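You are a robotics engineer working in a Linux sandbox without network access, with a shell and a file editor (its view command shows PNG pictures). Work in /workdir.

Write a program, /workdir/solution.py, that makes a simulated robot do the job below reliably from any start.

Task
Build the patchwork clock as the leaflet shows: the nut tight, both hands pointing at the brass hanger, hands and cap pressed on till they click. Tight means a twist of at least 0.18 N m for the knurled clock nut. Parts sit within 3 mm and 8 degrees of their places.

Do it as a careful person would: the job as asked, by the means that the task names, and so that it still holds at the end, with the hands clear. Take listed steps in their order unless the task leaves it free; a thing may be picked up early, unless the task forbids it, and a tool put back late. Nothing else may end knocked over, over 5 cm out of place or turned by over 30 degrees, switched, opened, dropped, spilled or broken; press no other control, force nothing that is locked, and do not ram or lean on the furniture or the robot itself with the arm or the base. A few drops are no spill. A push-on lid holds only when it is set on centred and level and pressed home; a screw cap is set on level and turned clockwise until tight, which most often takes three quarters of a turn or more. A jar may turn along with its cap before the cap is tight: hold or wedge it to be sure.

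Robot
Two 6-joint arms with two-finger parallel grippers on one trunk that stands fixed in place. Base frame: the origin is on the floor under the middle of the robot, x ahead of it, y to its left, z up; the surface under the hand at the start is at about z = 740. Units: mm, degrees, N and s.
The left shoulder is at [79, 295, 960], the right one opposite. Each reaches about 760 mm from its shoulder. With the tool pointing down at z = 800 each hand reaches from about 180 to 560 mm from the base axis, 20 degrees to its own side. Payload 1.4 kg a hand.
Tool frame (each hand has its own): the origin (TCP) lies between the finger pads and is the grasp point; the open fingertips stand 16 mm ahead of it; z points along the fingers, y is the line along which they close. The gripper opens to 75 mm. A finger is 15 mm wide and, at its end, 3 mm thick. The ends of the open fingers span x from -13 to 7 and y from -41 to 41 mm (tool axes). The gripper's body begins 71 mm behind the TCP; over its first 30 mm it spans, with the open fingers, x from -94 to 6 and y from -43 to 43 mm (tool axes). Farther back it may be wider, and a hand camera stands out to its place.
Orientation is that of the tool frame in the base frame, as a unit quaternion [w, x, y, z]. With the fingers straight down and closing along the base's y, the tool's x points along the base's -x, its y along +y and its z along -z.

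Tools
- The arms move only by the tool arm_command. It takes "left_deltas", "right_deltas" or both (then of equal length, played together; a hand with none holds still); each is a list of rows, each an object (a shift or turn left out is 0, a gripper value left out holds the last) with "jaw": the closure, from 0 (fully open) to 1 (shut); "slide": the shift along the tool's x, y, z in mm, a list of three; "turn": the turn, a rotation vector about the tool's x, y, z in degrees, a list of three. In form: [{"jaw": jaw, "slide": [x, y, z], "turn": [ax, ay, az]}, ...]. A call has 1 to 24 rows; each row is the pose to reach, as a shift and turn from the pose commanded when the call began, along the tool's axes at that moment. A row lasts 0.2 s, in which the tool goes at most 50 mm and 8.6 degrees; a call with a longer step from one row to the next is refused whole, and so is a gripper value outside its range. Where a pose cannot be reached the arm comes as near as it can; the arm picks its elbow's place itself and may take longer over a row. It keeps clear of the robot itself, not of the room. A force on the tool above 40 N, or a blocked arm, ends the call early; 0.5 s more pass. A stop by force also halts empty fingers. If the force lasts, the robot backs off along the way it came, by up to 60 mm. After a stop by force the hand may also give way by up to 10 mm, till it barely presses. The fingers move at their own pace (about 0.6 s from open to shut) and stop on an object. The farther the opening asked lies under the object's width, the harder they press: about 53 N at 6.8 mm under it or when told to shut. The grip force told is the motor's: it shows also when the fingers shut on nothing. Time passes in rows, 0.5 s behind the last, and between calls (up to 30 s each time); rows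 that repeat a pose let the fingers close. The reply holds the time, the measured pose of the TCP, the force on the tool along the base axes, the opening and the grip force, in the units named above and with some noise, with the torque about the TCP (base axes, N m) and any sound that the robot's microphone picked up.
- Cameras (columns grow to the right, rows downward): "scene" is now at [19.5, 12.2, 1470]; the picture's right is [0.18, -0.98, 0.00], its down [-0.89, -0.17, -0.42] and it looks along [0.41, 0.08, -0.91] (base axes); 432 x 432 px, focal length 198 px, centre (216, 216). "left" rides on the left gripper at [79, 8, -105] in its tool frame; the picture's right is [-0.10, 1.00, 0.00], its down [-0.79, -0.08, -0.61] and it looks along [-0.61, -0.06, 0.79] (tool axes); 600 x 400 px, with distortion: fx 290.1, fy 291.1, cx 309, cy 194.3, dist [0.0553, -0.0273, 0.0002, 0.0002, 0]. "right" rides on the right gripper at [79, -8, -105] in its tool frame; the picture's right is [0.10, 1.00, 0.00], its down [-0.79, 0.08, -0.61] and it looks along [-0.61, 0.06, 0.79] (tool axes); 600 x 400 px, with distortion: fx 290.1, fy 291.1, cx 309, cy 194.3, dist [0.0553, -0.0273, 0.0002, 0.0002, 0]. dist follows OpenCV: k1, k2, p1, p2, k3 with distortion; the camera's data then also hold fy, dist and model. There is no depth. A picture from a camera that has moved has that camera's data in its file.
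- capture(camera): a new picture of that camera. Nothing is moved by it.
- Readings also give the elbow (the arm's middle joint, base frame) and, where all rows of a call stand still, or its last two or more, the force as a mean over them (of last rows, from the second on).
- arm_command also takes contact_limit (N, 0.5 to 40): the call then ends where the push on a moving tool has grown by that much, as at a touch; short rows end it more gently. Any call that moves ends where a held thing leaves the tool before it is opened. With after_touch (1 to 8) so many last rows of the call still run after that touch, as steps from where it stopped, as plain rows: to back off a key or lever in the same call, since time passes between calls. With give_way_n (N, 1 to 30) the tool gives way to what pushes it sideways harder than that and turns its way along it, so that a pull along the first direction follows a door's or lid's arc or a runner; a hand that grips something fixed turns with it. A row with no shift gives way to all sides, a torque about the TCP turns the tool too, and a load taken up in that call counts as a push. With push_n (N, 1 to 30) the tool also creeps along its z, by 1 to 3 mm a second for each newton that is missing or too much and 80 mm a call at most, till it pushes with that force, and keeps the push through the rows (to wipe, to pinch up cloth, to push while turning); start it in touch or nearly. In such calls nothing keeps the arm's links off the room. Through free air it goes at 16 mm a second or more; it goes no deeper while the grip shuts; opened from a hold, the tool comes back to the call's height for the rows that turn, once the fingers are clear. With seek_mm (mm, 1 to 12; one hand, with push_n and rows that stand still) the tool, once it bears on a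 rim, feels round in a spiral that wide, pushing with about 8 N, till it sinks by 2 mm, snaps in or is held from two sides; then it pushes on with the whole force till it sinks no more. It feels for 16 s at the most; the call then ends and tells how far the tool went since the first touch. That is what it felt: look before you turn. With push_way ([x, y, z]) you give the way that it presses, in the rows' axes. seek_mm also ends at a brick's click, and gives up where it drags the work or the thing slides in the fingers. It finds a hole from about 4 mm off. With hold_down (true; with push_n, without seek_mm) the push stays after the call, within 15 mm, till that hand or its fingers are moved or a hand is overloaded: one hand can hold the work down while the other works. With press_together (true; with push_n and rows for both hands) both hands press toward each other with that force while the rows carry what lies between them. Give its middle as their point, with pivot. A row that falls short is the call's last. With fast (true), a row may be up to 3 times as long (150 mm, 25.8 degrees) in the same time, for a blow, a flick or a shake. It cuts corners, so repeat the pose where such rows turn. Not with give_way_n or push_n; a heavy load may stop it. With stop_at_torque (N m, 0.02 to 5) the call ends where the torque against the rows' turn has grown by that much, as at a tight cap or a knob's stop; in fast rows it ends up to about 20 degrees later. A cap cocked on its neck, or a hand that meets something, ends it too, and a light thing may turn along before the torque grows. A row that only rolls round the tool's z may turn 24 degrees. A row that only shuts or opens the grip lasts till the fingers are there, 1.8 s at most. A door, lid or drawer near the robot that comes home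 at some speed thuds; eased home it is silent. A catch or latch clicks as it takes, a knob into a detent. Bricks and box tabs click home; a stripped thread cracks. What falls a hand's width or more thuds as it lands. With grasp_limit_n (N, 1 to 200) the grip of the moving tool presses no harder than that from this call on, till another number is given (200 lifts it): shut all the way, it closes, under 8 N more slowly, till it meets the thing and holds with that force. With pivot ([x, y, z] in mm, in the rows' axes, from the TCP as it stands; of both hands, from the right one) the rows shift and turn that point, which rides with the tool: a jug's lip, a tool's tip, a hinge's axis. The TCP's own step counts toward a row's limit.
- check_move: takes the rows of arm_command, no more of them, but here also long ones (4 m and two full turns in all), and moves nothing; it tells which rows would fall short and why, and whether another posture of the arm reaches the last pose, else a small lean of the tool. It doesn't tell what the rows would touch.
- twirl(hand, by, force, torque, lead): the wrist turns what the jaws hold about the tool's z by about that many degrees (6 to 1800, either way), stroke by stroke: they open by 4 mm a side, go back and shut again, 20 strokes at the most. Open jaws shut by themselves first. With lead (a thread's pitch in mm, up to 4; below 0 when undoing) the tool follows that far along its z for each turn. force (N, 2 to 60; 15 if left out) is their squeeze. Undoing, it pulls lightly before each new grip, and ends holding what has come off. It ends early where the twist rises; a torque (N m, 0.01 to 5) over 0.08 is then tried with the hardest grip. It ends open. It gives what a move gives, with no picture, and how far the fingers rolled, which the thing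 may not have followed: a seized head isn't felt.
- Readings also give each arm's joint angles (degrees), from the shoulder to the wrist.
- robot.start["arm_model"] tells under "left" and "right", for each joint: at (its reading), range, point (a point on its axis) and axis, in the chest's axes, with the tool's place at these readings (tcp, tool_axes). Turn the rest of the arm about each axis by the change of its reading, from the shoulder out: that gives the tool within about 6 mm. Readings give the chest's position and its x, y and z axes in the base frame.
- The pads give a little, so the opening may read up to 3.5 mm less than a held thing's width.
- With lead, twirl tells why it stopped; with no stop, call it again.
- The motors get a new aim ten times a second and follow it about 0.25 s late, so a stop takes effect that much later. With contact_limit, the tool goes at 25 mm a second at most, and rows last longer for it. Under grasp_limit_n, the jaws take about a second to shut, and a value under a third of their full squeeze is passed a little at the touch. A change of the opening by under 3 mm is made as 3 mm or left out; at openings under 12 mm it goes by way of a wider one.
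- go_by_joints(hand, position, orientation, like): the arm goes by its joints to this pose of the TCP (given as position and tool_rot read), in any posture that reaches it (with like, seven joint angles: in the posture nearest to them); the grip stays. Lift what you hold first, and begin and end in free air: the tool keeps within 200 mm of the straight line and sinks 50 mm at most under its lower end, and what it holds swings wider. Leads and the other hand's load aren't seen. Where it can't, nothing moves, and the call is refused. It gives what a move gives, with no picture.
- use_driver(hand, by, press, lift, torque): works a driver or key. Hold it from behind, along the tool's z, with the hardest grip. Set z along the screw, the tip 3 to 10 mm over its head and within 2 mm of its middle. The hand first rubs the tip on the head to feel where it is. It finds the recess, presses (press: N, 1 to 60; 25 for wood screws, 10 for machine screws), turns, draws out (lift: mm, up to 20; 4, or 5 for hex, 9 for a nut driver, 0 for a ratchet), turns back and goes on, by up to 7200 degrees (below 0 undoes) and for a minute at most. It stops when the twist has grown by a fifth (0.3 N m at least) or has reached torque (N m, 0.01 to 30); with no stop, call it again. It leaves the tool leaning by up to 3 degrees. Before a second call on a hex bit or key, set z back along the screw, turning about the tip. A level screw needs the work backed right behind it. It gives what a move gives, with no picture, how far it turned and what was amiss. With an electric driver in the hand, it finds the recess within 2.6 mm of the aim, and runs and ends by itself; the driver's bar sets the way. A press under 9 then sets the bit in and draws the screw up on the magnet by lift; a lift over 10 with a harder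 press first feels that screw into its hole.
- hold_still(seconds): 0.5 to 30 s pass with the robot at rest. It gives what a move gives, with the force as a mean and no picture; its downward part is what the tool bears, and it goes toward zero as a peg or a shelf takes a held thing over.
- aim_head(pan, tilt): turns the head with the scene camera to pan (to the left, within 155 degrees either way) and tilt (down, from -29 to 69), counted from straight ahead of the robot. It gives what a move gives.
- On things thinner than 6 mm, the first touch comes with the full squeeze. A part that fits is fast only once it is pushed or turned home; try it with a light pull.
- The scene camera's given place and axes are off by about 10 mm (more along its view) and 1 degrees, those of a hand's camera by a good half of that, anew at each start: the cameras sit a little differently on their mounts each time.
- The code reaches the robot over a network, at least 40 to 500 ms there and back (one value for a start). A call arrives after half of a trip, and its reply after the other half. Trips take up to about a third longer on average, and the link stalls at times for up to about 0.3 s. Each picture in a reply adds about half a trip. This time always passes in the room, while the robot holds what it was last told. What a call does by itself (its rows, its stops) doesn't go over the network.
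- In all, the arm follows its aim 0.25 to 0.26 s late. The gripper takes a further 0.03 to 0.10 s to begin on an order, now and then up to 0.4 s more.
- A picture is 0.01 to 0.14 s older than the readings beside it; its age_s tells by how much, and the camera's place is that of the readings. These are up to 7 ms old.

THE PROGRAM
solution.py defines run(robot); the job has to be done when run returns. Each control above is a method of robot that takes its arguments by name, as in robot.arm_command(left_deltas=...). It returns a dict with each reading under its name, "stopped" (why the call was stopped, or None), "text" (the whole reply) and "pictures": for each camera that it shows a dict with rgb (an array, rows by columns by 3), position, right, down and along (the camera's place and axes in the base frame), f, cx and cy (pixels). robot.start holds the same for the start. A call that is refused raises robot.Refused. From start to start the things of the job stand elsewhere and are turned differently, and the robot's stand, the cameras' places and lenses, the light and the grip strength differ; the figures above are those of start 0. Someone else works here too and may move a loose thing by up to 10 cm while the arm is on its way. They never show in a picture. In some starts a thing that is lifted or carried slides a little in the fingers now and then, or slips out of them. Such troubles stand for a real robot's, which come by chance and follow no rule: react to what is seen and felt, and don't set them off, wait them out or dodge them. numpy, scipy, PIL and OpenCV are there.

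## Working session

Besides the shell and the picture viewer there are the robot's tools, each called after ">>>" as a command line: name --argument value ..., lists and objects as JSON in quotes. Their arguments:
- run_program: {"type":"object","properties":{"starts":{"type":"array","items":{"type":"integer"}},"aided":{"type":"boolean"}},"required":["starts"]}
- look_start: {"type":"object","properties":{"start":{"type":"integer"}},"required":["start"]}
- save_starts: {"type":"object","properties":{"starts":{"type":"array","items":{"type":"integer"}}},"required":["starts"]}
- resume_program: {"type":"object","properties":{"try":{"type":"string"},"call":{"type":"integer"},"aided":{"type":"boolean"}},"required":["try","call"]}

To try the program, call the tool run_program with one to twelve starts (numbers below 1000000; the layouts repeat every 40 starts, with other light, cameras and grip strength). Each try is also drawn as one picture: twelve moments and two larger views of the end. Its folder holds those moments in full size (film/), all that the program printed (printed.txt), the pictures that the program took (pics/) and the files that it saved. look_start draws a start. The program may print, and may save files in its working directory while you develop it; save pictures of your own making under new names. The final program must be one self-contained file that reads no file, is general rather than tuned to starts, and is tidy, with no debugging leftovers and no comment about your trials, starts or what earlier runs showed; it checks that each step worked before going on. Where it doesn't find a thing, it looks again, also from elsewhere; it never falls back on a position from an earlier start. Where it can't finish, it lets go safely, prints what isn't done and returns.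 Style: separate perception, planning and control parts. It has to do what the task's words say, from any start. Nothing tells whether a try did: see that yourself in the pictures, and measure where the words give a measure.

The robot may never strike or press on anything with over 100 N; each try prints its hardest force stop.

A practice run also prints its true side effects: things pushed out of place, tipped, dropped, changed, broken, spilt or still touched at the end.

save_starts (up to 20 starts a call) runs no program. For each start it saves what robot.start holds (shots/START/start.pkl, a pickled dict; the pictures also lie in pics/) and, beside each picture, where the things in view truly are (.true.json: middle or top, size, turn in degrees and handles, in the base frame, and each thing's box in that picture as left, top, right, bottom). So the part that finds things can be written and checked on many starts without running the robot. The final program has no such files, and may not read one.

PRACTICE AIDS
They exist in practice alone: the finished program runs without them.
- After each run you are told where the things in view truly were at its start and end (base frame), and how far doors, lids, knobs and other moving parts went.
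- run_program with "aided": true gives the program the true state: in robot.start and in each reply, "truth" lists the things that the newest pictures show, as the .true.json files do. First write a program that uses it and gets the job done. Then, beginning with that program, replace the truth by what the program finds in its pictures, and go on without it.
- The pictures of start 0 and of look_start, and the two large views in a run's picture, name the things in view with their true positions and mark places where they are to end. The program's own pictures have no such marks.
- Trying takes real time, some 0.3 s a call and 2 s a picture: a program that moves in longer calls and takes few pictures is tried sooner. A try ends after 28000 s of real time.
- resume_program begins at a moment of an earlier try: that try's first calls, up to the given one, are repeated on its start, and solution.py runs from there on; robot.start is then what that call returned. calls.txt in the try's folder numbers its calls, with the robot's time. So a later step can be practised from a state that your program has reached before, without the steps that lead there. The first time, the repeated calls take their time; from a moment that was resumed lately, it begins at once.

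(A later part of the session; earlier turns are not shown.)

>>> run_program --starts '[20,21,22,23,24,25,26,27,28,29,30,31]'

```text
start 20: the program ran to its end; ended at 3013 s after 1355 calls; force stops 0; side effects: none; picture: runs/049_start20/film.png
truly, at the start (base frame, mm): clock back plate middle [522.0, 161.0, 777.0], turned 85.0 degrees; red fabric petal middle [430.0, -34.0, 746.0], turned 51.0 degrees; yellow fabric petal middle [568.0, 345.0, 746.0], turned 65.0 degrees; green fabric petal middle [328.0, 265.0, 746.0], turned 64.0 degrees; blue fabric petal middle [407.0, 451.0, 746.0], turned 116.0 degrees; purple fabric petal middle [334.0, 623.0, 746.0], turned 107.0 degrees; pink fabric petal middle [542.0, -20.0, 746.0], turned 146.0 degrees; red fabric petal middle [324.0, 391.0, 746.0], turned -18.0 degrees; yellow fabric petal middle [372.0, -124.0, 746.0], turned -34.0 degrees; green fabric petal middle [654.0, 332.0, 746.0], turned -41.0 degrees; blue fabric petal middle [590.0, -127.0, 746.0], turned -112.0 degrees; purple fabric petal middle [354.0, 133.0, 746.0], turned -89.0 degrees; pink fabric petal middle [464.0, 368.0, 746.0], turned 110.0 degrees; centre medallion middle [627.0, 549.0, 744.0], turned -29.0 degrees; knurled clock nut middle [684.0, 404.0, 744.0], turned 170.0 degrees; short hour hand middle [384.0, -205.0, 743.0], turned -93.0 degrees
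truly, at the end (base frame, mm): clock back plate middle [437.0, 243.0, 777.0], turned 84.0 degrees; red fabric petal middle [505.0, 235.0, 770.0], turned -96.0 degrees; yellow fabric petal middle [495.0, 209.0, 770.0], turned -127.0 degrees; green fabric petal middle [431.0, 289.0, 770.0], turned 23.0 degrees; blue fabric petal middle [446.0, 188.0, 770.0], turned 173.0 degrees; purple fabric petal middle [420.0, 198.0, 770.0], turned 144.0 degrees; pink fabric petal middle [403.0, 220.0, 770.0], turned 113.0 degrees; red fabric petal middle [399.0, 247.0, 770.0], turned 83.0 degrees; yellow fabric petal middle [409.0, 272.0, 770.0], turned 53.0 degrees; green fabric petal middle [473.0, 192.0, 770.0], turned -156.0 degrees; blue fabric petal middle [458.0, 294.0, 770.0], turned -7.0 degrees; purple fabric petal middle [484.0, 284.0, 770.0], turned -36.0 degrees; pink fabric petal middle [501.0, 263.0, 770.0], turned -66.0 degrees; centre medallion middle [452.0, 241.0, 780.0], turned -52.0 degrees; knurled clock nut middle [452.0, 241.0, 788.0], turned 97.0 degrees; short hour hand middle [432.0, 243.0, 797.0], turned 83.0 degrees
the green petal does not go onto its rib; trying again
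the green petal has moved; trying again
the pink petal has moved; trying again
the pink petal is no longer there; trying again
the pink petal is no longer there; trying again
the left arm stopped: stopped in row 1 (left hand): the held thing left the tool; the commanded pose is now the measured one; trying again
the clock is built

start 21: the program ran to its end; ended at 2383 s after 1133 calls; force stops 0; side effects: none; picture: runs/049_start21/film.png
truly, at the start (base frame, mm): clock back plate middle [472.0, 130.0, 777.0], turned 100.0 degrees; red fabric petal middle [384.0, -171.0, 746.0], turned -53.0 degrees; yellow fabric petal middle [552.0, 395.0, 746.0], turned -24.0 degrees; green fabric petal middle [345.0, -394.0, 746.0], turned -63.0 degrees; blue fabric petal middle [319.0, 366.0, 746.0], turned 164.0 degrees; purple fabric petal middle [277.0, 221.0, 746.0], turned -173.0 degrees; pink fabric petal middle [646.0, -129.0, 746.0], turned -100.0 degrees; red fabric petal middle [606.0, 576.0, 746.0], turned -163.0 degrees; yellow fabric petal middle [501.0, -179.0, 746.0], turned 143.0 degrees; green fabric petal middle [652.0, 211.0, 746.0], turned -152.0 degrees; blue fabric petal middle [488.0, -260.0, 746.0], turned -81.0 degrees; purple fabric petal middle [495.0, -85.0, 746.0], turned -164.0 degrees; pink fabric petal middle [456.0, 317.0, 746.0], turned -163.0 degrees; centre medallion middle [373.0, 532.0, 744.0], turned 118.0 degrees; knurled clock nut middle [522.0, 293.0, 744.0], turned 8.0 degrees; short hour hand middle [288.0, -190.0, 743.0], turned -179.0 degrees
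truly, at the end (base frame, mm): clock back plate middle [414.0, 156.0, 777.0], turned 96.0 degrees; red fabric petal middle [482.0, 163.0, 770.0], turned -83.0 degrees; yellow fabric petal middle [478.0, 135.0, 770.0], turned -114.0 degrees; green fabric petal middle [398.0, 201.0, 770.0], turned 36.0 degrees; blue fabric petal middle [434.0, 104.0, 770.0], turned -174.0 degrees; purple fabric petal middle [451.0, 206.0, 770.0], turned -24.0 degrees; pink fabric petal middle [472.0, 189.0, 770.0], turned -54.0 degrees; red fabric petal middle [376.0, 152.0, 770.0], turned 96.0 degrees; yellow fabric petal middle [380.0, 179.0, 770.0], turned 66.0 degrees; green fabric petal middle [460.0, 114.0, 770.0], turned -144.0 degrees; blue fabric petal middle [424.0, 210.0, 770.0], turned 6.0 degrees; purple fabric petal middle [407.0, 109.0, 770.0], turned 157.0 degrees; pink fabric petal middle [386.0, 126.0, 770.0], turned 126.0 degrees; centre medallion middle [430.0, 157.0, 780.0], turned 49.0 degrees; knurled clock nut middle [429.0, 157.0, 788.0], turned 24.0 degrees; short hour hand middle [409.0, 155.0, 797.0], turned 96.0 degrees
the clock is built

start 22: the program ran to its end; ended at 2314 s after 1140 calls; force stops 0; side effects: none; picture: runs/049_start22/film.png
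truly, at the start (base frame, mm): clock back plate middle [466.0, 95.0, 777.0], turned -89.0 degrees; red fabric petal middle [468.0, -98.0, 746.0], turned 34.0 degrees; yellow fabric petal middle [436.0, 314.0, 746.0], turned 146.0 degrees; green fabric petal middle [351.0, -382.0, 746.0], turned -100.0 degrees; blue fabric petal middle [312.0, 153.0, 746.0], turned -18.0 degrees; purple fabric petal middle [375.0, -74.0, 746.0], turned -9.0 degrees; pink fabric petal middle [688.0, -183.0, 746.0], turned 105.0 degrees; red fabric petal middle [522.0, 268.0, 746.0], turned -144.0 degrees; yellow fabric petal middle [267.0, 64.0, 746.0], turned -164.0 degrees; green fabric petal middle [453.0, 415.0, 746.0], turned -15.0 degrees; blue fabric petal middle [260.0, -284.0, 746.0], turned -4.0 degrees; purple fabric petal middle [270.0, -186.0, 746.0], turned 24.0 degrees; pink fabric petal middle [341.0, 287.0, 746.0], turned 100.0 degrees; centre medallion middle [275.0, 398.0, 744.0], turned 5.0 degrees; knurled clock nut middle [351.0, 350.0, 744.0], turned -111.0 degrees; short hour hand middle [473.0, -183.0, 743.0], turned 150.0 degrees
truly, at the end (base frame, mm): clock back plate middle [426.0, 117.0, 777.0], turned -86.0 degrees; red fabric petal middle [358.0, 113.0, 770.0], turned 93.0 degrees; yellow fabric petal middle [459.0, 92.0, 770.0], turned -117.0 degrees; green fabric petal middle [441.0, 71.0, 770.0], turned -146.0 degrees; blue fabric petal middle [407.0, 169.0, 770.0], turned 3.0 degrees; purple fabric petal middle [434.0, 164.0, 770.0], turned -26.0 degrees; pink fabric petal middle [455.0, 145.0, 770.0], turned -57.0 degrees; red fabric petal middle [464.0, 120.0, 770.0], turned -86.0 degrees; yellow fabric petal middle [363.0, 139.0, 770.0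], turned 63.0 degrees; green fabric petal middle [381.0, 160.0, 770.0], turned 33.0 degrees; blue fabric petal middle [414.0, 63.0, 770.0], turned -176.0 degrees; purple fabric petal middle [387.0, 68.0, 770.0], turned 153.0 degrees; pink fabric petal middle [366.0, 86.0, 770.0], turned 124.0 degrees; centre medallion middle [410.0, 116.0, 780.0], turned -111.0 degrees; knurled clock nut middle [411.0, 116.0, 788.0], turned 158.0 degrees; short hour hand middle [432.0, 118.0, 797.0], turned -85.0 degrees
the fingers missed the minute hand; trying again
the clock is built

start 23: the program ran to its end; ended at 2721 s after 1355 calls; force stops 0; side effects: none; picture: runs/049_start23/film.png
truly, at the start (base frame, mm): clock back plate middle [439.0, 221.0, 777.0], turned -6.0 degrees; red fabric petal middle [421.0, 44.0, 746.0], turned -71.0 degrees; yellow fabric petal middle [494.0, 585.0, 746.0], turned 14.0 degrees; green fabric petal middle [467.0, -196.0, 746.0], turned -18.0 degrees; blue fabric petal middle [398.0, 634.0, 746.0], turned 81.0 degrees; purple fabric petal middle [230.0, 394.0, 746.0], turned -179.0 degrees; pink fabric petal middle [321.0, 5.0, 746.0], turned -156.0 degrees; red fabric petal middle [225.0, 553.0, 746.0], turned 145.0 degrees; yellow fabric petal middle [482.0, -65.0, 746.0], turned -154.0 degrees; green fabric petal middle [521.0, 491.0, 746.0], turned 81.0 degrees; blue fabric petal middle [510.0, 18.0, 746.0], turned -180.0 degrees; purple fabric petal middle [333.0, -280.0, 746.0], turned -162.0 degrees; pink fabric petal middle [433.0, 416.0, 746.0], turned 103.0 degrees; centre medallion middle [298.0, 416.0, 744.0], turned 87.0 degrees; knurled clock nut middle [355.0, 517.0, 744.0], turned -173.0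 degrees; short hour hand middle [192.0, -110.0, 743.0], turned 170.0 degrees
truly, at the end (base frame, mm): clock back plate middle [433.0, 226.0, 777.0], turned -6.0 degrees; red fabric petal middle [437.0, 264.0, 770.0], turned -7.0 degrees; yellow fabric petal middle [463.0, 254.0, 770.0], turned -37.0 degrees; green fabric petal middle [383.0, 189.0, 770.0], turned 113.0 degrees; blue fabric petal middle [378.0, 217.0, 770.0], turned 84.0 degrees; purple fabric petal middle [388.0, 243.0, 770.0], turned 53.0 degrees; pink fabric petal middle [453.0, 162.0, 770.0], turned -157.0 degrees; red fabric petal middle [426.0, 158.0, 770.0], turned 174.0 degrees; yellow fabric petal middle [400.0, 168.0, 770.0], turned 144.0 degrees; green fabric petal middle [480.0, 233.0, 770.0], turned -67.0 degrees; blue fabric petal middle [484.0, 205.0, 770.0], turned -97.0 degrees; purple fabric petal middle [474.0, 179.0, 770.0], turned -127.0 degrees; pink fabric petal middle [410.0, 260.0, 770.0], turned 23.0 degrees; centre medallion middle [432.0, 211.0, 780.0], turned 51.0 degrees; knurled clock nut middle [431.0, 211.0, 788.0], turned 79.0 degrees; short hour hand middle [434.0, 231.0, 797.0], turned -6.0 degrees
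the blue petal does not go onto its rib; trying again
the blue petal does not go onto its rib; trying again
the pink petal has moved; trying again
the clock is built

start 24: the program ran to its end; ended at 2438 s after 999 calls; force stops 0; side effects: none; picture: runs/049_start24/film.png
truly, at the start (base frame, mm): clock back plate middle [445.0, 75.0, 777.0], turned -90.0 degrees; red fabric petal middle [533.0, -167.0, 746.0], turned 39.0 degrees; yellow fabric petal middle [453.0, 327.0, 746.0], turned 55.0 degrees; green fabric petal middle [268.0, -105.0, 746.0], turned 113.0 degrees; blue fabric petal middle [601.0, 238.0, 746.0], turned 11.0 degrees; purple fabric petal middle [276.0, 109.0, 746.0], turned 174.0 degrees; pink fabric petal middle [434.0, -74.0, 746.0], turned 157.0 degrees; red fabric petal middle [342.0, 394.0, 746.0], turned 168.0 degrees; yellow fabric petal middle [594.0, 82.0, 746.0], turned -15.0 degrees; green fabric petal middle [430.0, 536.0, 746.0], turned -169.0 degrees; blue fabric petal middle [382.0, -199.0, 746.0], turned -71.0 degrees; purple fabric petal middle [558.0, -303.0, 746.0], turned -123.0 degrees; pink fabric petal middle [558.0, 443.0, 746.0], turned -24.0 degrees; centre medallion middle [485.0, 456.0, 744.0], turned 88.0 degrees; knurled clock nut middle [462.0, 238.0, 744.0], turned 158.0 degrees; short hour hand middle [241.0, -215.0, 743.0], turned -23.0 degrees
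truly, at the end (base frame, mm): clock back plate middle [414.0, 105.0, 777.0], turned -95.0 degrees; red fabric petal middle [453.0, 101.0, 770.0], turned -95.0 degrees; yellow fabric petal middle [443.0, 75.0, 770.0], turned -125.0 degrees; green fabric petal middle [377.0, 154.0, 770.0], turned 24.0 degrees; blue fabric petal middle [404.0, 159.0, 770.0], turned -6.0 degrees; purple fabric petal middle [368.0, 63.0, 770.0], turned 144.0 degrees; pink fabric petal middle [351.0, 84.0, 770.0], turned 114.0 degrees; red fabric petal middle [346.0, 111.0, 770.0], turned 84.0 degrees; yellow fabric petal middle [356.0, 137.0, 770.0], turned 55.0 degrees; green fabric petal middle [422.0, 57.0, 770.0], turned -156.0 degrees; blue fabric petal middle [395.0, 53.0, 770.0], turned 174.0 degrees; purple fabric petal middle [430.0, 149.0, 770.0], turned -35.0 degrees; pink fabric petal middle [448.0, 128.0, 770.0], turned -65.0 degrees; centre medallion middle [399.0, 106.0, 780.0], turned -37.0 degrees; knurled clock nut middle [399.0, 106.0, 788.0], turned 79.0 degrees; short hour hand middle [420.0, 104.0, 797.0], turned -95.0 degrees
the left arm stopped: stopped in row 6 (left hand): the held thing left the tool; the commanded pose is now the measured one; trying again
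the clock is built

start 25: the program ran to its end; ended at 2794 s after 1390 calls; force stops 0; side effects: none; picture: runs/049_start25/film.png
truly, at the start (base frame, mm): clock back plate middle [505.0, 186.0, 777.0], turned -90.0 degrees; red fabric petal middle [650.0, 2.0, 746.0], turned -86.0 degrees; yellow fabric petal middle [663.0, 198.0, 746.0], turned 178.0 degrees; green fabric petal middle [327.0, 134.0, 746.0], turned 150.0 degrees; blue fabric petal middle [420.0, 481.0, 746.0], turned -108.0 degrees; purple fabric petal middle [335.0, 355.0, 746.0], turned 44.0 degrees; pink fabric petal middle [343.0, 49.0, 746.0], turned -67.0 degrees; red fabric petal middle [574.0, 509.0, 746.0], turned 178.0 degrees; yellow fabric petal middle [655.0, -248.0, 746.0], turned -36.0 degrees; green fabric petal middle [339.0, 553.0, 746.0], turned 116.0 degrees; blue fabric petal middle [438.0, -82.0, 746.0], turned 17.0 degrees; purple fabric petal middle [564.0, -109.0, 746.0], turned 22.0 degrees; pink fabric petal middle [506.0, 632.0, 746.0], turned -21.0 degrees; centre medallion middle [461.0, 348.0, 744.0], turned 21.0 degrees; short hour hand middle [338.0, -31.0, 743.0], turned -129.0 degrees; long minute hand middle [474.0, -192.0, 743.0], turned -81.0 degrees
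truly, at the end (base frame, mm): clock back plate middle [461.0, 205.0, 777.0], turned -82.0 degrees; red fabric petal middle [499.0, 211.0, 770.0], turned -82.0 degrees; yellow fabric petal middle [496.0, 183.0, 770.0], turned -113.0 degrees; green fabric petal middle [480.0, 161.0, 770.0], turned -142.0 degrees; blue fabric petal middle [454.0, 151.0, 770.0], turned -172.0 degrees; purple fabric petal middle [467.0, 252.0, 770.0], turned -22.0 degrees; pink fabric petal middle [489.0, 236.0, 770.0], turned -52.0 degrees; red fabric petal middle [394.0, 196.0, 770.0], turned 98.0 degrees; yellow fabric petal middle [398.0, 222.0, 770.0], turned 68.0 degrees; green fabric petal middle [414.0, 244.0, 770.0], turned 38.0 degrees; blue fabric petal middle [439.0, 255.0, 770.0], turned 8.0 degrees; purple fabric petal middle [427.0, 154.0, 770.0], turned 157.0 degrees; pink fabric petal middle [405.0, 170.0, 770.0], turned 128.0 degrees; centre medallion middle [446.0, 203.0, 780.0], turned -1.0 degrees; knurled clock nut middle [447.0, 203.0, 788.0], turned -143.0 degrees; short hour hand middle [467.0, 206.0, 797.0], turned -80.0 degrees
the fingers missed the red petal; trying again
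the blue petal has moved; trying again
the cap does not go down the shaft; trying again
the clock is built

start 26: the program ran to its end; ended at 2132 s after 898 calls; force stops 0; side effects: none; picture: runs/049_start26/film.png
truly, at the start (base frame, mm): clock back plate middle [395.0, 25.0, 777.0], turned -90.0 degrees; red fabric petal middle [227.0, 52.0, 746.0], turned -134.0 degrees; yellow fabric petal middle [271.0, 226.0, 746.0], turned 10.0 degrees; green fabric petal middle [461.0, -355.0, 746.0], turned -58.0 degrees; blue fabric petal middle [364.0, 334.0, 746.0], turned -106.0 degrees; purple fabric petal middle [220.0, -75.0, 746.0], turned 83.0 degrees; pink fabric petal middle [388.0, -162.0, 746.0], turned 54.0 degrees; red fabric petal middle [554.0, 103.0, 746.0], turned 123.0 degrees; yellow fabric petal middle [551.0, -111.0, 746.0], turned 7.0 degrees; green fabric petal middle [254.0, 385.0, 746.0], turned -132.0 degrees; blue fabric petal middle [391.0, -481.0, 746.0], turned -12.0 degrees; purple fabric petal middle [214.0, -174.0, 746.0], turned -174.0 degrees; pink fabric petal middle [510.0, 470.0, 746.0], turned -3.0 degrees; centre medallion middle [459.0, 221.0, 744.0], turned 16.0 degrees; knurled clock nut middle [488.0, 348.0, 744.0], turned 93.0 degrees; short hour hand middle [281.0, -284.0, 743.0], turned 143.0 degrees
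truly, at the end (base frame, mm): clock back plate middle [371.0, 31.0, 777.0], turned -88.0 degrees; red fabric petal middle [409.0, 32.0, 770.0], turned -88.0 degrees; yellow fabric petal middle [403.0, 6.0, 770.0], turned -118.0 degrees; green fabric petal middle [328.0, 76.0, 770.0], turned 32.0 degrees; blue fabric petal middle [358.0, -22.0, 770.0], turned -180.0 degrees; purple fabric petal middle [331.0, -17.0, 770.0], turned 153.0 degrees; pink fabric petal middle [308.0, 1.0, 775.0], turned 121.0 degrees; red fabric petal middle [303.0, 29.0, 770.0], turned 93.0 degrees; yellow fabric petal middle [309.0, 55.0, 770.0], turned 62.0 degrees; green fabric petal middle [384.0, -15.0, 770.0], turned -149.0 degrees; blue fabric petal middle [354.0, 84.0, 770.0], turned 2.0 degrees; purple fabric petal middle [381.0, 78.0, 770.0], turned -28.0 degrees; pink fabric petal middle [401.0, 59.0, 770.0], turned -58.0 degrees; centre medallion middle [459.0, 221.0, 744.0], turned 16.0 degrees; knurled clock nut middle [488.0, 348.0, 744.0], turned 93.0 degrees; short hour hand middle [281.0, -284.0, 743.0], turned 143.0 degrees
the pink petal does not seem to sit in its place; trying again
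the pink petal is out of reach; trying again
something is in the way of the right hand; trying again
the pink petal is out of reach; trying again
the pink petal is out of reach; trying again
the pink petal has moved; trying again
the pink petal has moved; trying again
the pink petal has moved; trying again
something is in the way of the left hand; trying again
the pink petal is out of reach; trying again
the pink petal is out of reach; trying again
stopping: there is no headway with the pink petal
not done: fitting the pink petal, fitting the medallion, fitting the nut, fitting the hour hand, fitting the minute hand, fitting the cap

start 27: the program ran to its end; ended at 2158 s after 1050 calls; force stops 0; side effects: none; picture: runs/049_start27/film.png
truly, at the start (base frame, mm): clock back plate middle [445.0, 125.0, 777.0], turned -90.0 degrees; red fabric petal middle [277.0, -273.0, 746.0], turned 90.0 degrees; yellow fabric petal middle [603.0, 106.0, 746.0], turned 94.0 degrees; green fabric petal middle [257.0, 57.0, 746.0], turned -90.0 degrees; blue fabric petal middle [516.0, 289.0, 746.0], turned 88.0 degrees; purple fabric petal middle [620.0, 336.0, 746.0], turned -16.0 degrees; pink fabric petal middle [362.0, -44.0, 746.0], turned -50.0 degrees; red fabric petal middle [367.0, 613.0, 746.0], turned -21.0 degrees; yellow fabric petal middle [523.0, -199.0, 746.0], turned 20.0 degrees; green fabric petal middle [334.0, 524.0, 746.0], turned 37.0 degrees; blue fabric petal middle [579.0, -88.0, 746.0], turned 153.0 degrees; purple fabric petal middle [264.0, 251.0, 746.0], turned 27.0 degrees; pink fabric petal middle [386.0, 328.0, 746.0], turned -42.0 degrees; centre medallion middle [607.0, 517.0, 744.0], turned -177.0 degrees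; knurled clock nut middle [463.0, 393.0, 744.0], turned -160.0 degrees; short hour hand middle [477.0, -133.0, 743.0], turned 81.0 degrees
truly, at the end (base frame, mm): clock back plate middle [437.0, 128.0, 777.0], turned -87.0 degrees; red fabric petal middle [368.0, 125.0, 770.0], turned 95.0 degrees; yellow fabric petal middle [469.0, 103.0, 770.0], turned -118.0 degrees; green fabric petal middle [451.0, 82.0, 770.0], turned -147.0 degrees; blue fabric petal middle [419.0, 181.0, 770.0], turned 2.0 degrees; purple fabric petal middle [446.0, 175.0, 770.0], turned -28.0 degrees; pink fabric petal middle [377.0, 98.0, 770.0], turned 123.0 degrees; red fabric petal middle [475.0, 130.0, 770.0], turned -88.0 degrees; yellow fabric petal middle [374.0, 152.0, 770.0], turned 64.0 degrees; green fabric petal middle [393.0, 173.0, 770.0], turned 32.0 degrees; blue fabric petal middle [424.0, 74.0, 770.0], turned -177.0 degrees; purple fabric petal middle [397.0, 80.0, 770.0], turned 153.0 degrees; pink fabric petal middle [467.0, 156.0, 770.0], turned -59.0 degrees; centre medallion middle [421.0, 128.0, 780.0], turned 160.0 degrees; knurled clock nut middle [422.0, 127.0, 788.0], turned 117.0 degrees; short hour hand middle [442.0, 129.0, 797.0], turned -86.0 degrees
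the left arm stopped: stopped in row 9 (left hand): the held thing left the tool; the commanded pose is now the measured one; trying again
the clock is built

start 28: the program ran to its end; ended at 2343 s after 1028 calls; force stops 0; side effects: none; picture: runs/049_start28/film.png
truly, at the start (base frame, mm): clock back plate middle [495.0, -25.0, 777.0], turned -90.0 degrees; red fabric petal middle [656.0, -22.0, 746.0], turned 72.0 degrees; yellow fabric petal middle [557.0, 192.0, 746.0], turned 3.0 degrees; green fabric petal middle [367.0, -430.0, 746.0], turned -145.0 degrees; blue fabric petal middle [439.0, 282.0, 746.0], turned 18.0 degrees; purple fabric petal middle [338.0, 153.0, 746.0], turned -119.0 degrees; pink fabric petal middle [462.0, -451.0, 746.0], turned 75.0 degrees; red fabric petal middle [361.0, 417.0, 746.0], turned -179.0 degrees; yellow fabric petal middle [543.0, -210.0, 746.0], turned -99.0 degrees; green fabric petal middle [331.0, 233.0, 746.0], turned -119.0 degrees; blue fabric petal middle [576.0, -437.0, 746.0], turned 54.0 degrees; purple fabric petal middle [409.0, -173.0, 746.0], turned 4.0 degrees; pink fabric petal middle [333.0, -20.0, 746.0], turned 54.0 degrees; centre medallion middle [440.0, 129.0, 744.0], turned 40.0 degrees; knurled clock nut middle [499.0, 208.0, 744.0], turned 173.0 degrees; short hour hand middle [313.0, -265.0, 743.0], turned -179.0 degrees
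truly, at the end (base frame, mm): clock back plate middle [395.0, -91.0, 777.0], turned -102.0 degrees; red fabric petal middle [433.0, -99.0, 770.0], turned -101.0 degrees; yellow fabric petal middle [341.0, -52.0, 770.0], turned 48.0 degrees; green fabric petal middle [397.0, -139.0, 770.0], turned -163.0 degrees; blue fabric petal middle [392.0, -36.0, 770.0], turned -12.0 degrees; purple fabric petal middle [416.0, -48.0, 770.0], turned -42.0 degrees; pink fabric petal middle [330.0, -104.0, 770.0], turned 108.0 degrees; red fabric petal middle [329.0, -77.0, 770.0], turned 78.0 degrees; yellow fabric petal middle [420.0, -124.0, 770.0], turned -132.0 degrees; green fabric petal middle [364.0, -37.0, 770.0], turned 18.0 degrees; blue fabric petal middle [369.0, -140.0, 770.0], turned 168.0 degrees; purple fabric petal middle [345.0, -127.0, 770.0], turned 137.0 degrees; pink fabric petal middle [432.0, -71.0, 770.0], turned -72.0 degrees; centre medallion middle [380.0, -88.0, 780.0], turned -17.0 degrees; knurled clock nut middle [381.0, -88.0, 788.0], turned 58.0 degrees; short hour hand middle [401.0, -92.0, 797.0], turned -103.0 degrees
the green petal has moved; trying again
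the clock is built

start 29: the program ran to its end; ended at 5796 s after 2268 calls; force stops 0; side effects: none; picture: runs/049_start29/film.png
truly, at the start (base frame, mm): clock back plate middle [395.0, 36.0, 777.0], turned 100.0 degrees; red fabric petal middle [598.0, -270.0, 746.0], turned 135.0 degrees; yellow fabric petal middle [320.0, 424.0, 746.0], turned -17.0 degrees; green fabric petal middle [270.0, -234.0, 746.0], turned -180.0 degrees; blue fabric petal middle [460.0, 406.0, 746.0], turned 64.0 degrees; purple fabric petal middle [210.0, 98.0, 746.0], turned 39.0 degrees; pink fabric petal middle [372.0, -264.0, 746.0], turned -1.0 degrees; red fabric petal middle [268.0, 336.0, 746.0], turned -83.0 degrees; yellow fabric petal middle [484.0, -130.0, 746.0], turned -17.0 degrees; green fabric petal middle [236.0, 413.0, 746.0], turned 95.0 degrees; blue fabric petal middle [432.0, -339.0, 746.0], turned -108.0 degrees; purple fabric petal middle [312.0, -125.0, 746.0], turned 67.0 degrees; pink fabric petal middle [335.0, 237.0, 746.0], turned -66.0 degrees; centre medallion middle [544.0, 230.0, 744.0], turned 113.0 degrees; knurled clock nut middle [445.0, 292.0, 744.0], turned -111.0 degrees; short hour hand middle [201.0, -307.0, 743.0], turned -169.0 degrees
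truly, at the end (base frame, mm): clock back plate middle [314.0, -71.0, 777.0], turned 90.0 degrees; red fabric petal middle [382.0, -71.0, 770.0], turned -89.0 degrees; yellow fabric petal middle [375.0, -97.0, 770.0], turned -120.0 degrees; green fabric petal middle [356.0, -117.0, 770.0], turned -149.0 degrees; blue fabric petal middle [329.0, -18.0, 770.0], turned 0.0 degrees; purple fabric petal middle [355.0, -25.0, 770.0], turned -31.0 degrees; pink fabric petal middle [283.0, -98.0, 770.0], turned 120.0 degrees; red fabric petal middle [275.0, -71.0, 770.0], turned 90.0 degrees; yellow fabric petal middle [282.0, -45.0, 770.0], turned 60.0 degrees; green fabric petal middle [302.0, -25.0, 770.0], turned 28.0 degrees; blue fabric petal middle [329.0, -124.0, 770.0], turned -180.0 degrees; purple fabric petal middle [303.0, -118.0, 770.0], turned 151.0 degrees; pink fabric petal middle [375.0, -44.0, 770.0], turned -61.0 degrees; centre medallion middle [329.0, -71.0, 780.0], turned -171.0 degrees; short hour hand middle [201.0, -307.0, 743.0], turned -169.0 degrees; long minute hand middle [294.0, -382.0, 743.0], turned 14.0 degrees
the hour hand is nowhere to be seen; trying again
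the hour hand is nowhere to be seen; trying again
the hour hand is nowhere to be seen; trying again
the hour hand is nowhere to be seen; trying again
the hour hand is nowhere to be seen; trying again
the plate is not where it was; trying again
the hour hand is nowhere to be seen; trying again
the hour hand is nowhere to be seen; trying again
the hour hand is nowhere to be seen; trying again
the hour hand is nowhere to be seen; trying again
stopping: there is no headway with the hour hand
not done: fitting the hour hand, fitting the minute hand, fitting the cap

start 30: the program ran to its end; ended at 2035 s after 1004 calls; force stops 0; side effects: none; picture: runs/049_start30/film.png
truly, at the start (base frame, mm): clock back plate middle [395.0, 125.0, 777.0], turned -90.0 degrees; red fabric petal middle [305.0, -33.0, 746.0], turned -13.0 degrees; yellow fabric petal middle [447.0, 342.0, 746.0], turned -57.0 degrees; green fabric petal middle [550.0, -291.0, 746.0], turned -121.0 degrees; blue fabric petal middle [622.0, 453.0, 746.0], turned -82.0 degrees; purple fabric petal middle [246.0, 476.0, 746.0], turned -1.0 degrees; pink fabric petal middle [438.0, -45.0, 746.0], turned -58.0 degrees; red fabric petal middle [361.0, 425.0, 746.0], turned -138.0 degrees; yellow fabric petal middle [551.0, 178.0, 746.0], turned -99.0 degrees; green fabric petal middle [443.0, 264.0, 746.0], turned 70.0 degrees; blue fabric petal middle [413.0, -223.0, 746.0], turned -97.0 degrees; purple fabric petal middle [247.0, 184.0, 746.0], turned -169.0 degrees; pink fabric petal middle [510.0, 602.0, 746.0], turned -132.0 degrees; centre medallion middle [236.0, 362.0, 744.0], turned -88.0 degrees; knurled clock nut middle [545.0, 354.0, 744.0], turned -173.0 degrees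; short hour hand middle [265.0, -199.0, 743.0], turned -17.0 degrees
truly, at the end (base frame, mm): clock back plate middle [394.0, 127.0, 777.0], turned -90.0 degrees; red fabric petal middle [432.0, 127.0, 770.0], turned -88.0 degrees; yellow fabric petal middle [332.0, 153.0, 770.0], turned 60.0 degrees; green fabric petal middle [406.0, 81.0, 770.0], turned -150.0 degrees; blue fabric petal middle [378.0, 181.0, 770.0], turned 0.0 degrees; purple fabric petal middle [405.0, 173.0, 770.0], turned -30.0 degrees; pink fabric petal middle [425.0, 154.0, 770.0], turned -60.0 degrees; red fabric petal middle [325.0, 127.0, 770.0], turned 90.0 degrees; yellow fabric petal middle [425.0, 100.0, 770.0], turned -120.0 degrees; green fabric petal middle [351.0, 173.0, 770.0], turned 30.0 degrees; blue fabric petal middle [379.0, 73.0, 770.0], turned -179.0 degrees; purple fabric petal middle [352.0, 80.0, 770.0], turned 149.0 degrees; pink fabric petal middle [332.0, 100.0, 770.0], turned 120.0 degrees; centre medallion middle [378.0, 127.0, 780.0], turned -87.0 degrees; knurled clock nut middle [379.0, 127.0, 788.0], turned 27.0 degrees; short hour hand middle [399.0, 128.0, 797.0], turned -89.0 degrees
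the clock is built

start 31: the program ran to its end; ended at 2433 s after 1094 calls; force stops 0; side effects: none; picture: runs/049_start31/film.png
truly, at the start (base frame, mm): clock back plate middle [395.0, 125.0, 777.0], turned -90.0 degrees; red fabric petal middle [240.0, -149.0, 746.0], turned -12.0 degrees; yellow fabric petal middle [270.0, 325.0, 746.0], turned -1.0 degrees; green fabric petal middle [343.0, -70.0, 746.0], turned 119.0 degrees; purple fabric petal middle [221.0, 478.0, 746.0], turned 143.0 degrees; pink fabric petal middle [455.0, -36.0, 746.0], turned 3.0 degrees; red fabric petal middle [230.0, 187.0, 746.0], turned 169.0 degrees; yellow fabric petal middle [239.0, -356.0, 746.0], turned 75.0 degrees; green fabric petal middle [318.0, 455.0, 746.0], turned 44.0 degrees; blue fabric petal middle [452.0, -173.0, 746.0], turned 108.0 degrees; purple fabric petal middle [221.0, 86.0, 746.0], turned -168.0 degrees; pink fabric petal middle [524.0, 373.0, 746.0], turned -175.0 degrees; centre medallion middle [432.0, 559.0, 744.0], turned 158.0 degrees; knurled clock nut middle [454.0, 293.0, 744.0], turned 161.0 degrees; short hour hand middle [375.0, -145.0, 743.0], turned 31.0 degrees; long minute hand middle [480.0, -374.0, 743.0], turned 177.0 degrees
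truly, at the end (base frame, mm): clock back plate middle [388.0, 129.0, 777.0], turned -89.0 degrees; red fabric petal middle [319.0, 128.0, 770.0], turned 92.0 degrees; yellow fabric petal middle [326.0, 154.0, 770.0], turned 61.0 degrees; green fabric petal middle [400.0, 84.0, 770.0], turned -151.0 degrees; blue fabric petal middle [372.0, 183.0, 770.0], turned 1.0 degrees; purple fabric petal middle [399.0, 176.0, 770.0], turned -30.0 degrees; pink fabric petal middle [419.0, 156.0, 770.0], turned -59.0 degrees; red fabric petal middle [426.0, 130.0, 770.0], turned -89.0 degrees; yellow fabric petal middle [420.0, 104.0, 770.0], turned -119.0 degrees; green fabric petal middle [345.0, 175.0, 770.0], turned 31.0 degrees; blue fabric petal middle [374.0, 76.0, 770.0], turned -180.0 degrees; purple fabric petal middle [347.0, 82.0, 770.0], turned 150.0 degrees; pink fabric petal middle [327.0, 101.0, 770.0], turned 121.0 degrees; centre medallion middle [373.0, 129.0, 780.0], turned 131.0 degrees; knurled clock nut middle [373.0, 129.0, 788.0], turned 162.0 degrees; short hour hand middle [393.0, 130.0, 797.0], turned -88.0 degrees
the clock is built
```

```bash
cd /workdir; ls runs/049_start26 runs/049_start29; ls runs/049_start29/pics | head -8; cat runs/049_start29/pics/$(ls runs/049_start29/pics | grep json | sed -n 5p); head -12 runs/049_start29/calls.txt | cut -c1-250; df -h . | tail -1
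```

```text
runs/049_start26:
calls.txt
film
film.png
pics
printed.txt
solution.py

runs/049_start29:
calls.txt
film
film.png
pics
printed.txt
solution.py
000_left.json
000_left.png
000_right.json
000_right.png
000_scene.json
000_scene.png
008_left.json
008_left.png
{"position": [405.0, 68.5, 1089.5], "right": [0.7009, -0.6918, 0.1734], "down": [-0.6891, -0.7196, -0.0858], "along": [0.1842, -0.0593, -0.9812], "f": 290.1, "cx": 309.0, "cy": 194.3, "fy": 291.1, "dist": [0.0553, -0.0273, 0.0002, 0.0002, 0], "model": "radial", "age_s": 0.021}1 0.8 s go_by_joints
2 1.7 s go_by_joints
3 5.1 s arm_command
4 9.2 s arm_command
5 14.7 s arm_command
6 14.8 s capture
7 19.2 s arm_command
8 19.3 s capture
9 23.3 s arm_command
10 23.4 s capture
11 26.3 s arm_command
12 26.4 s capture
/dev/vda        252G   23G   59G  28% /
```

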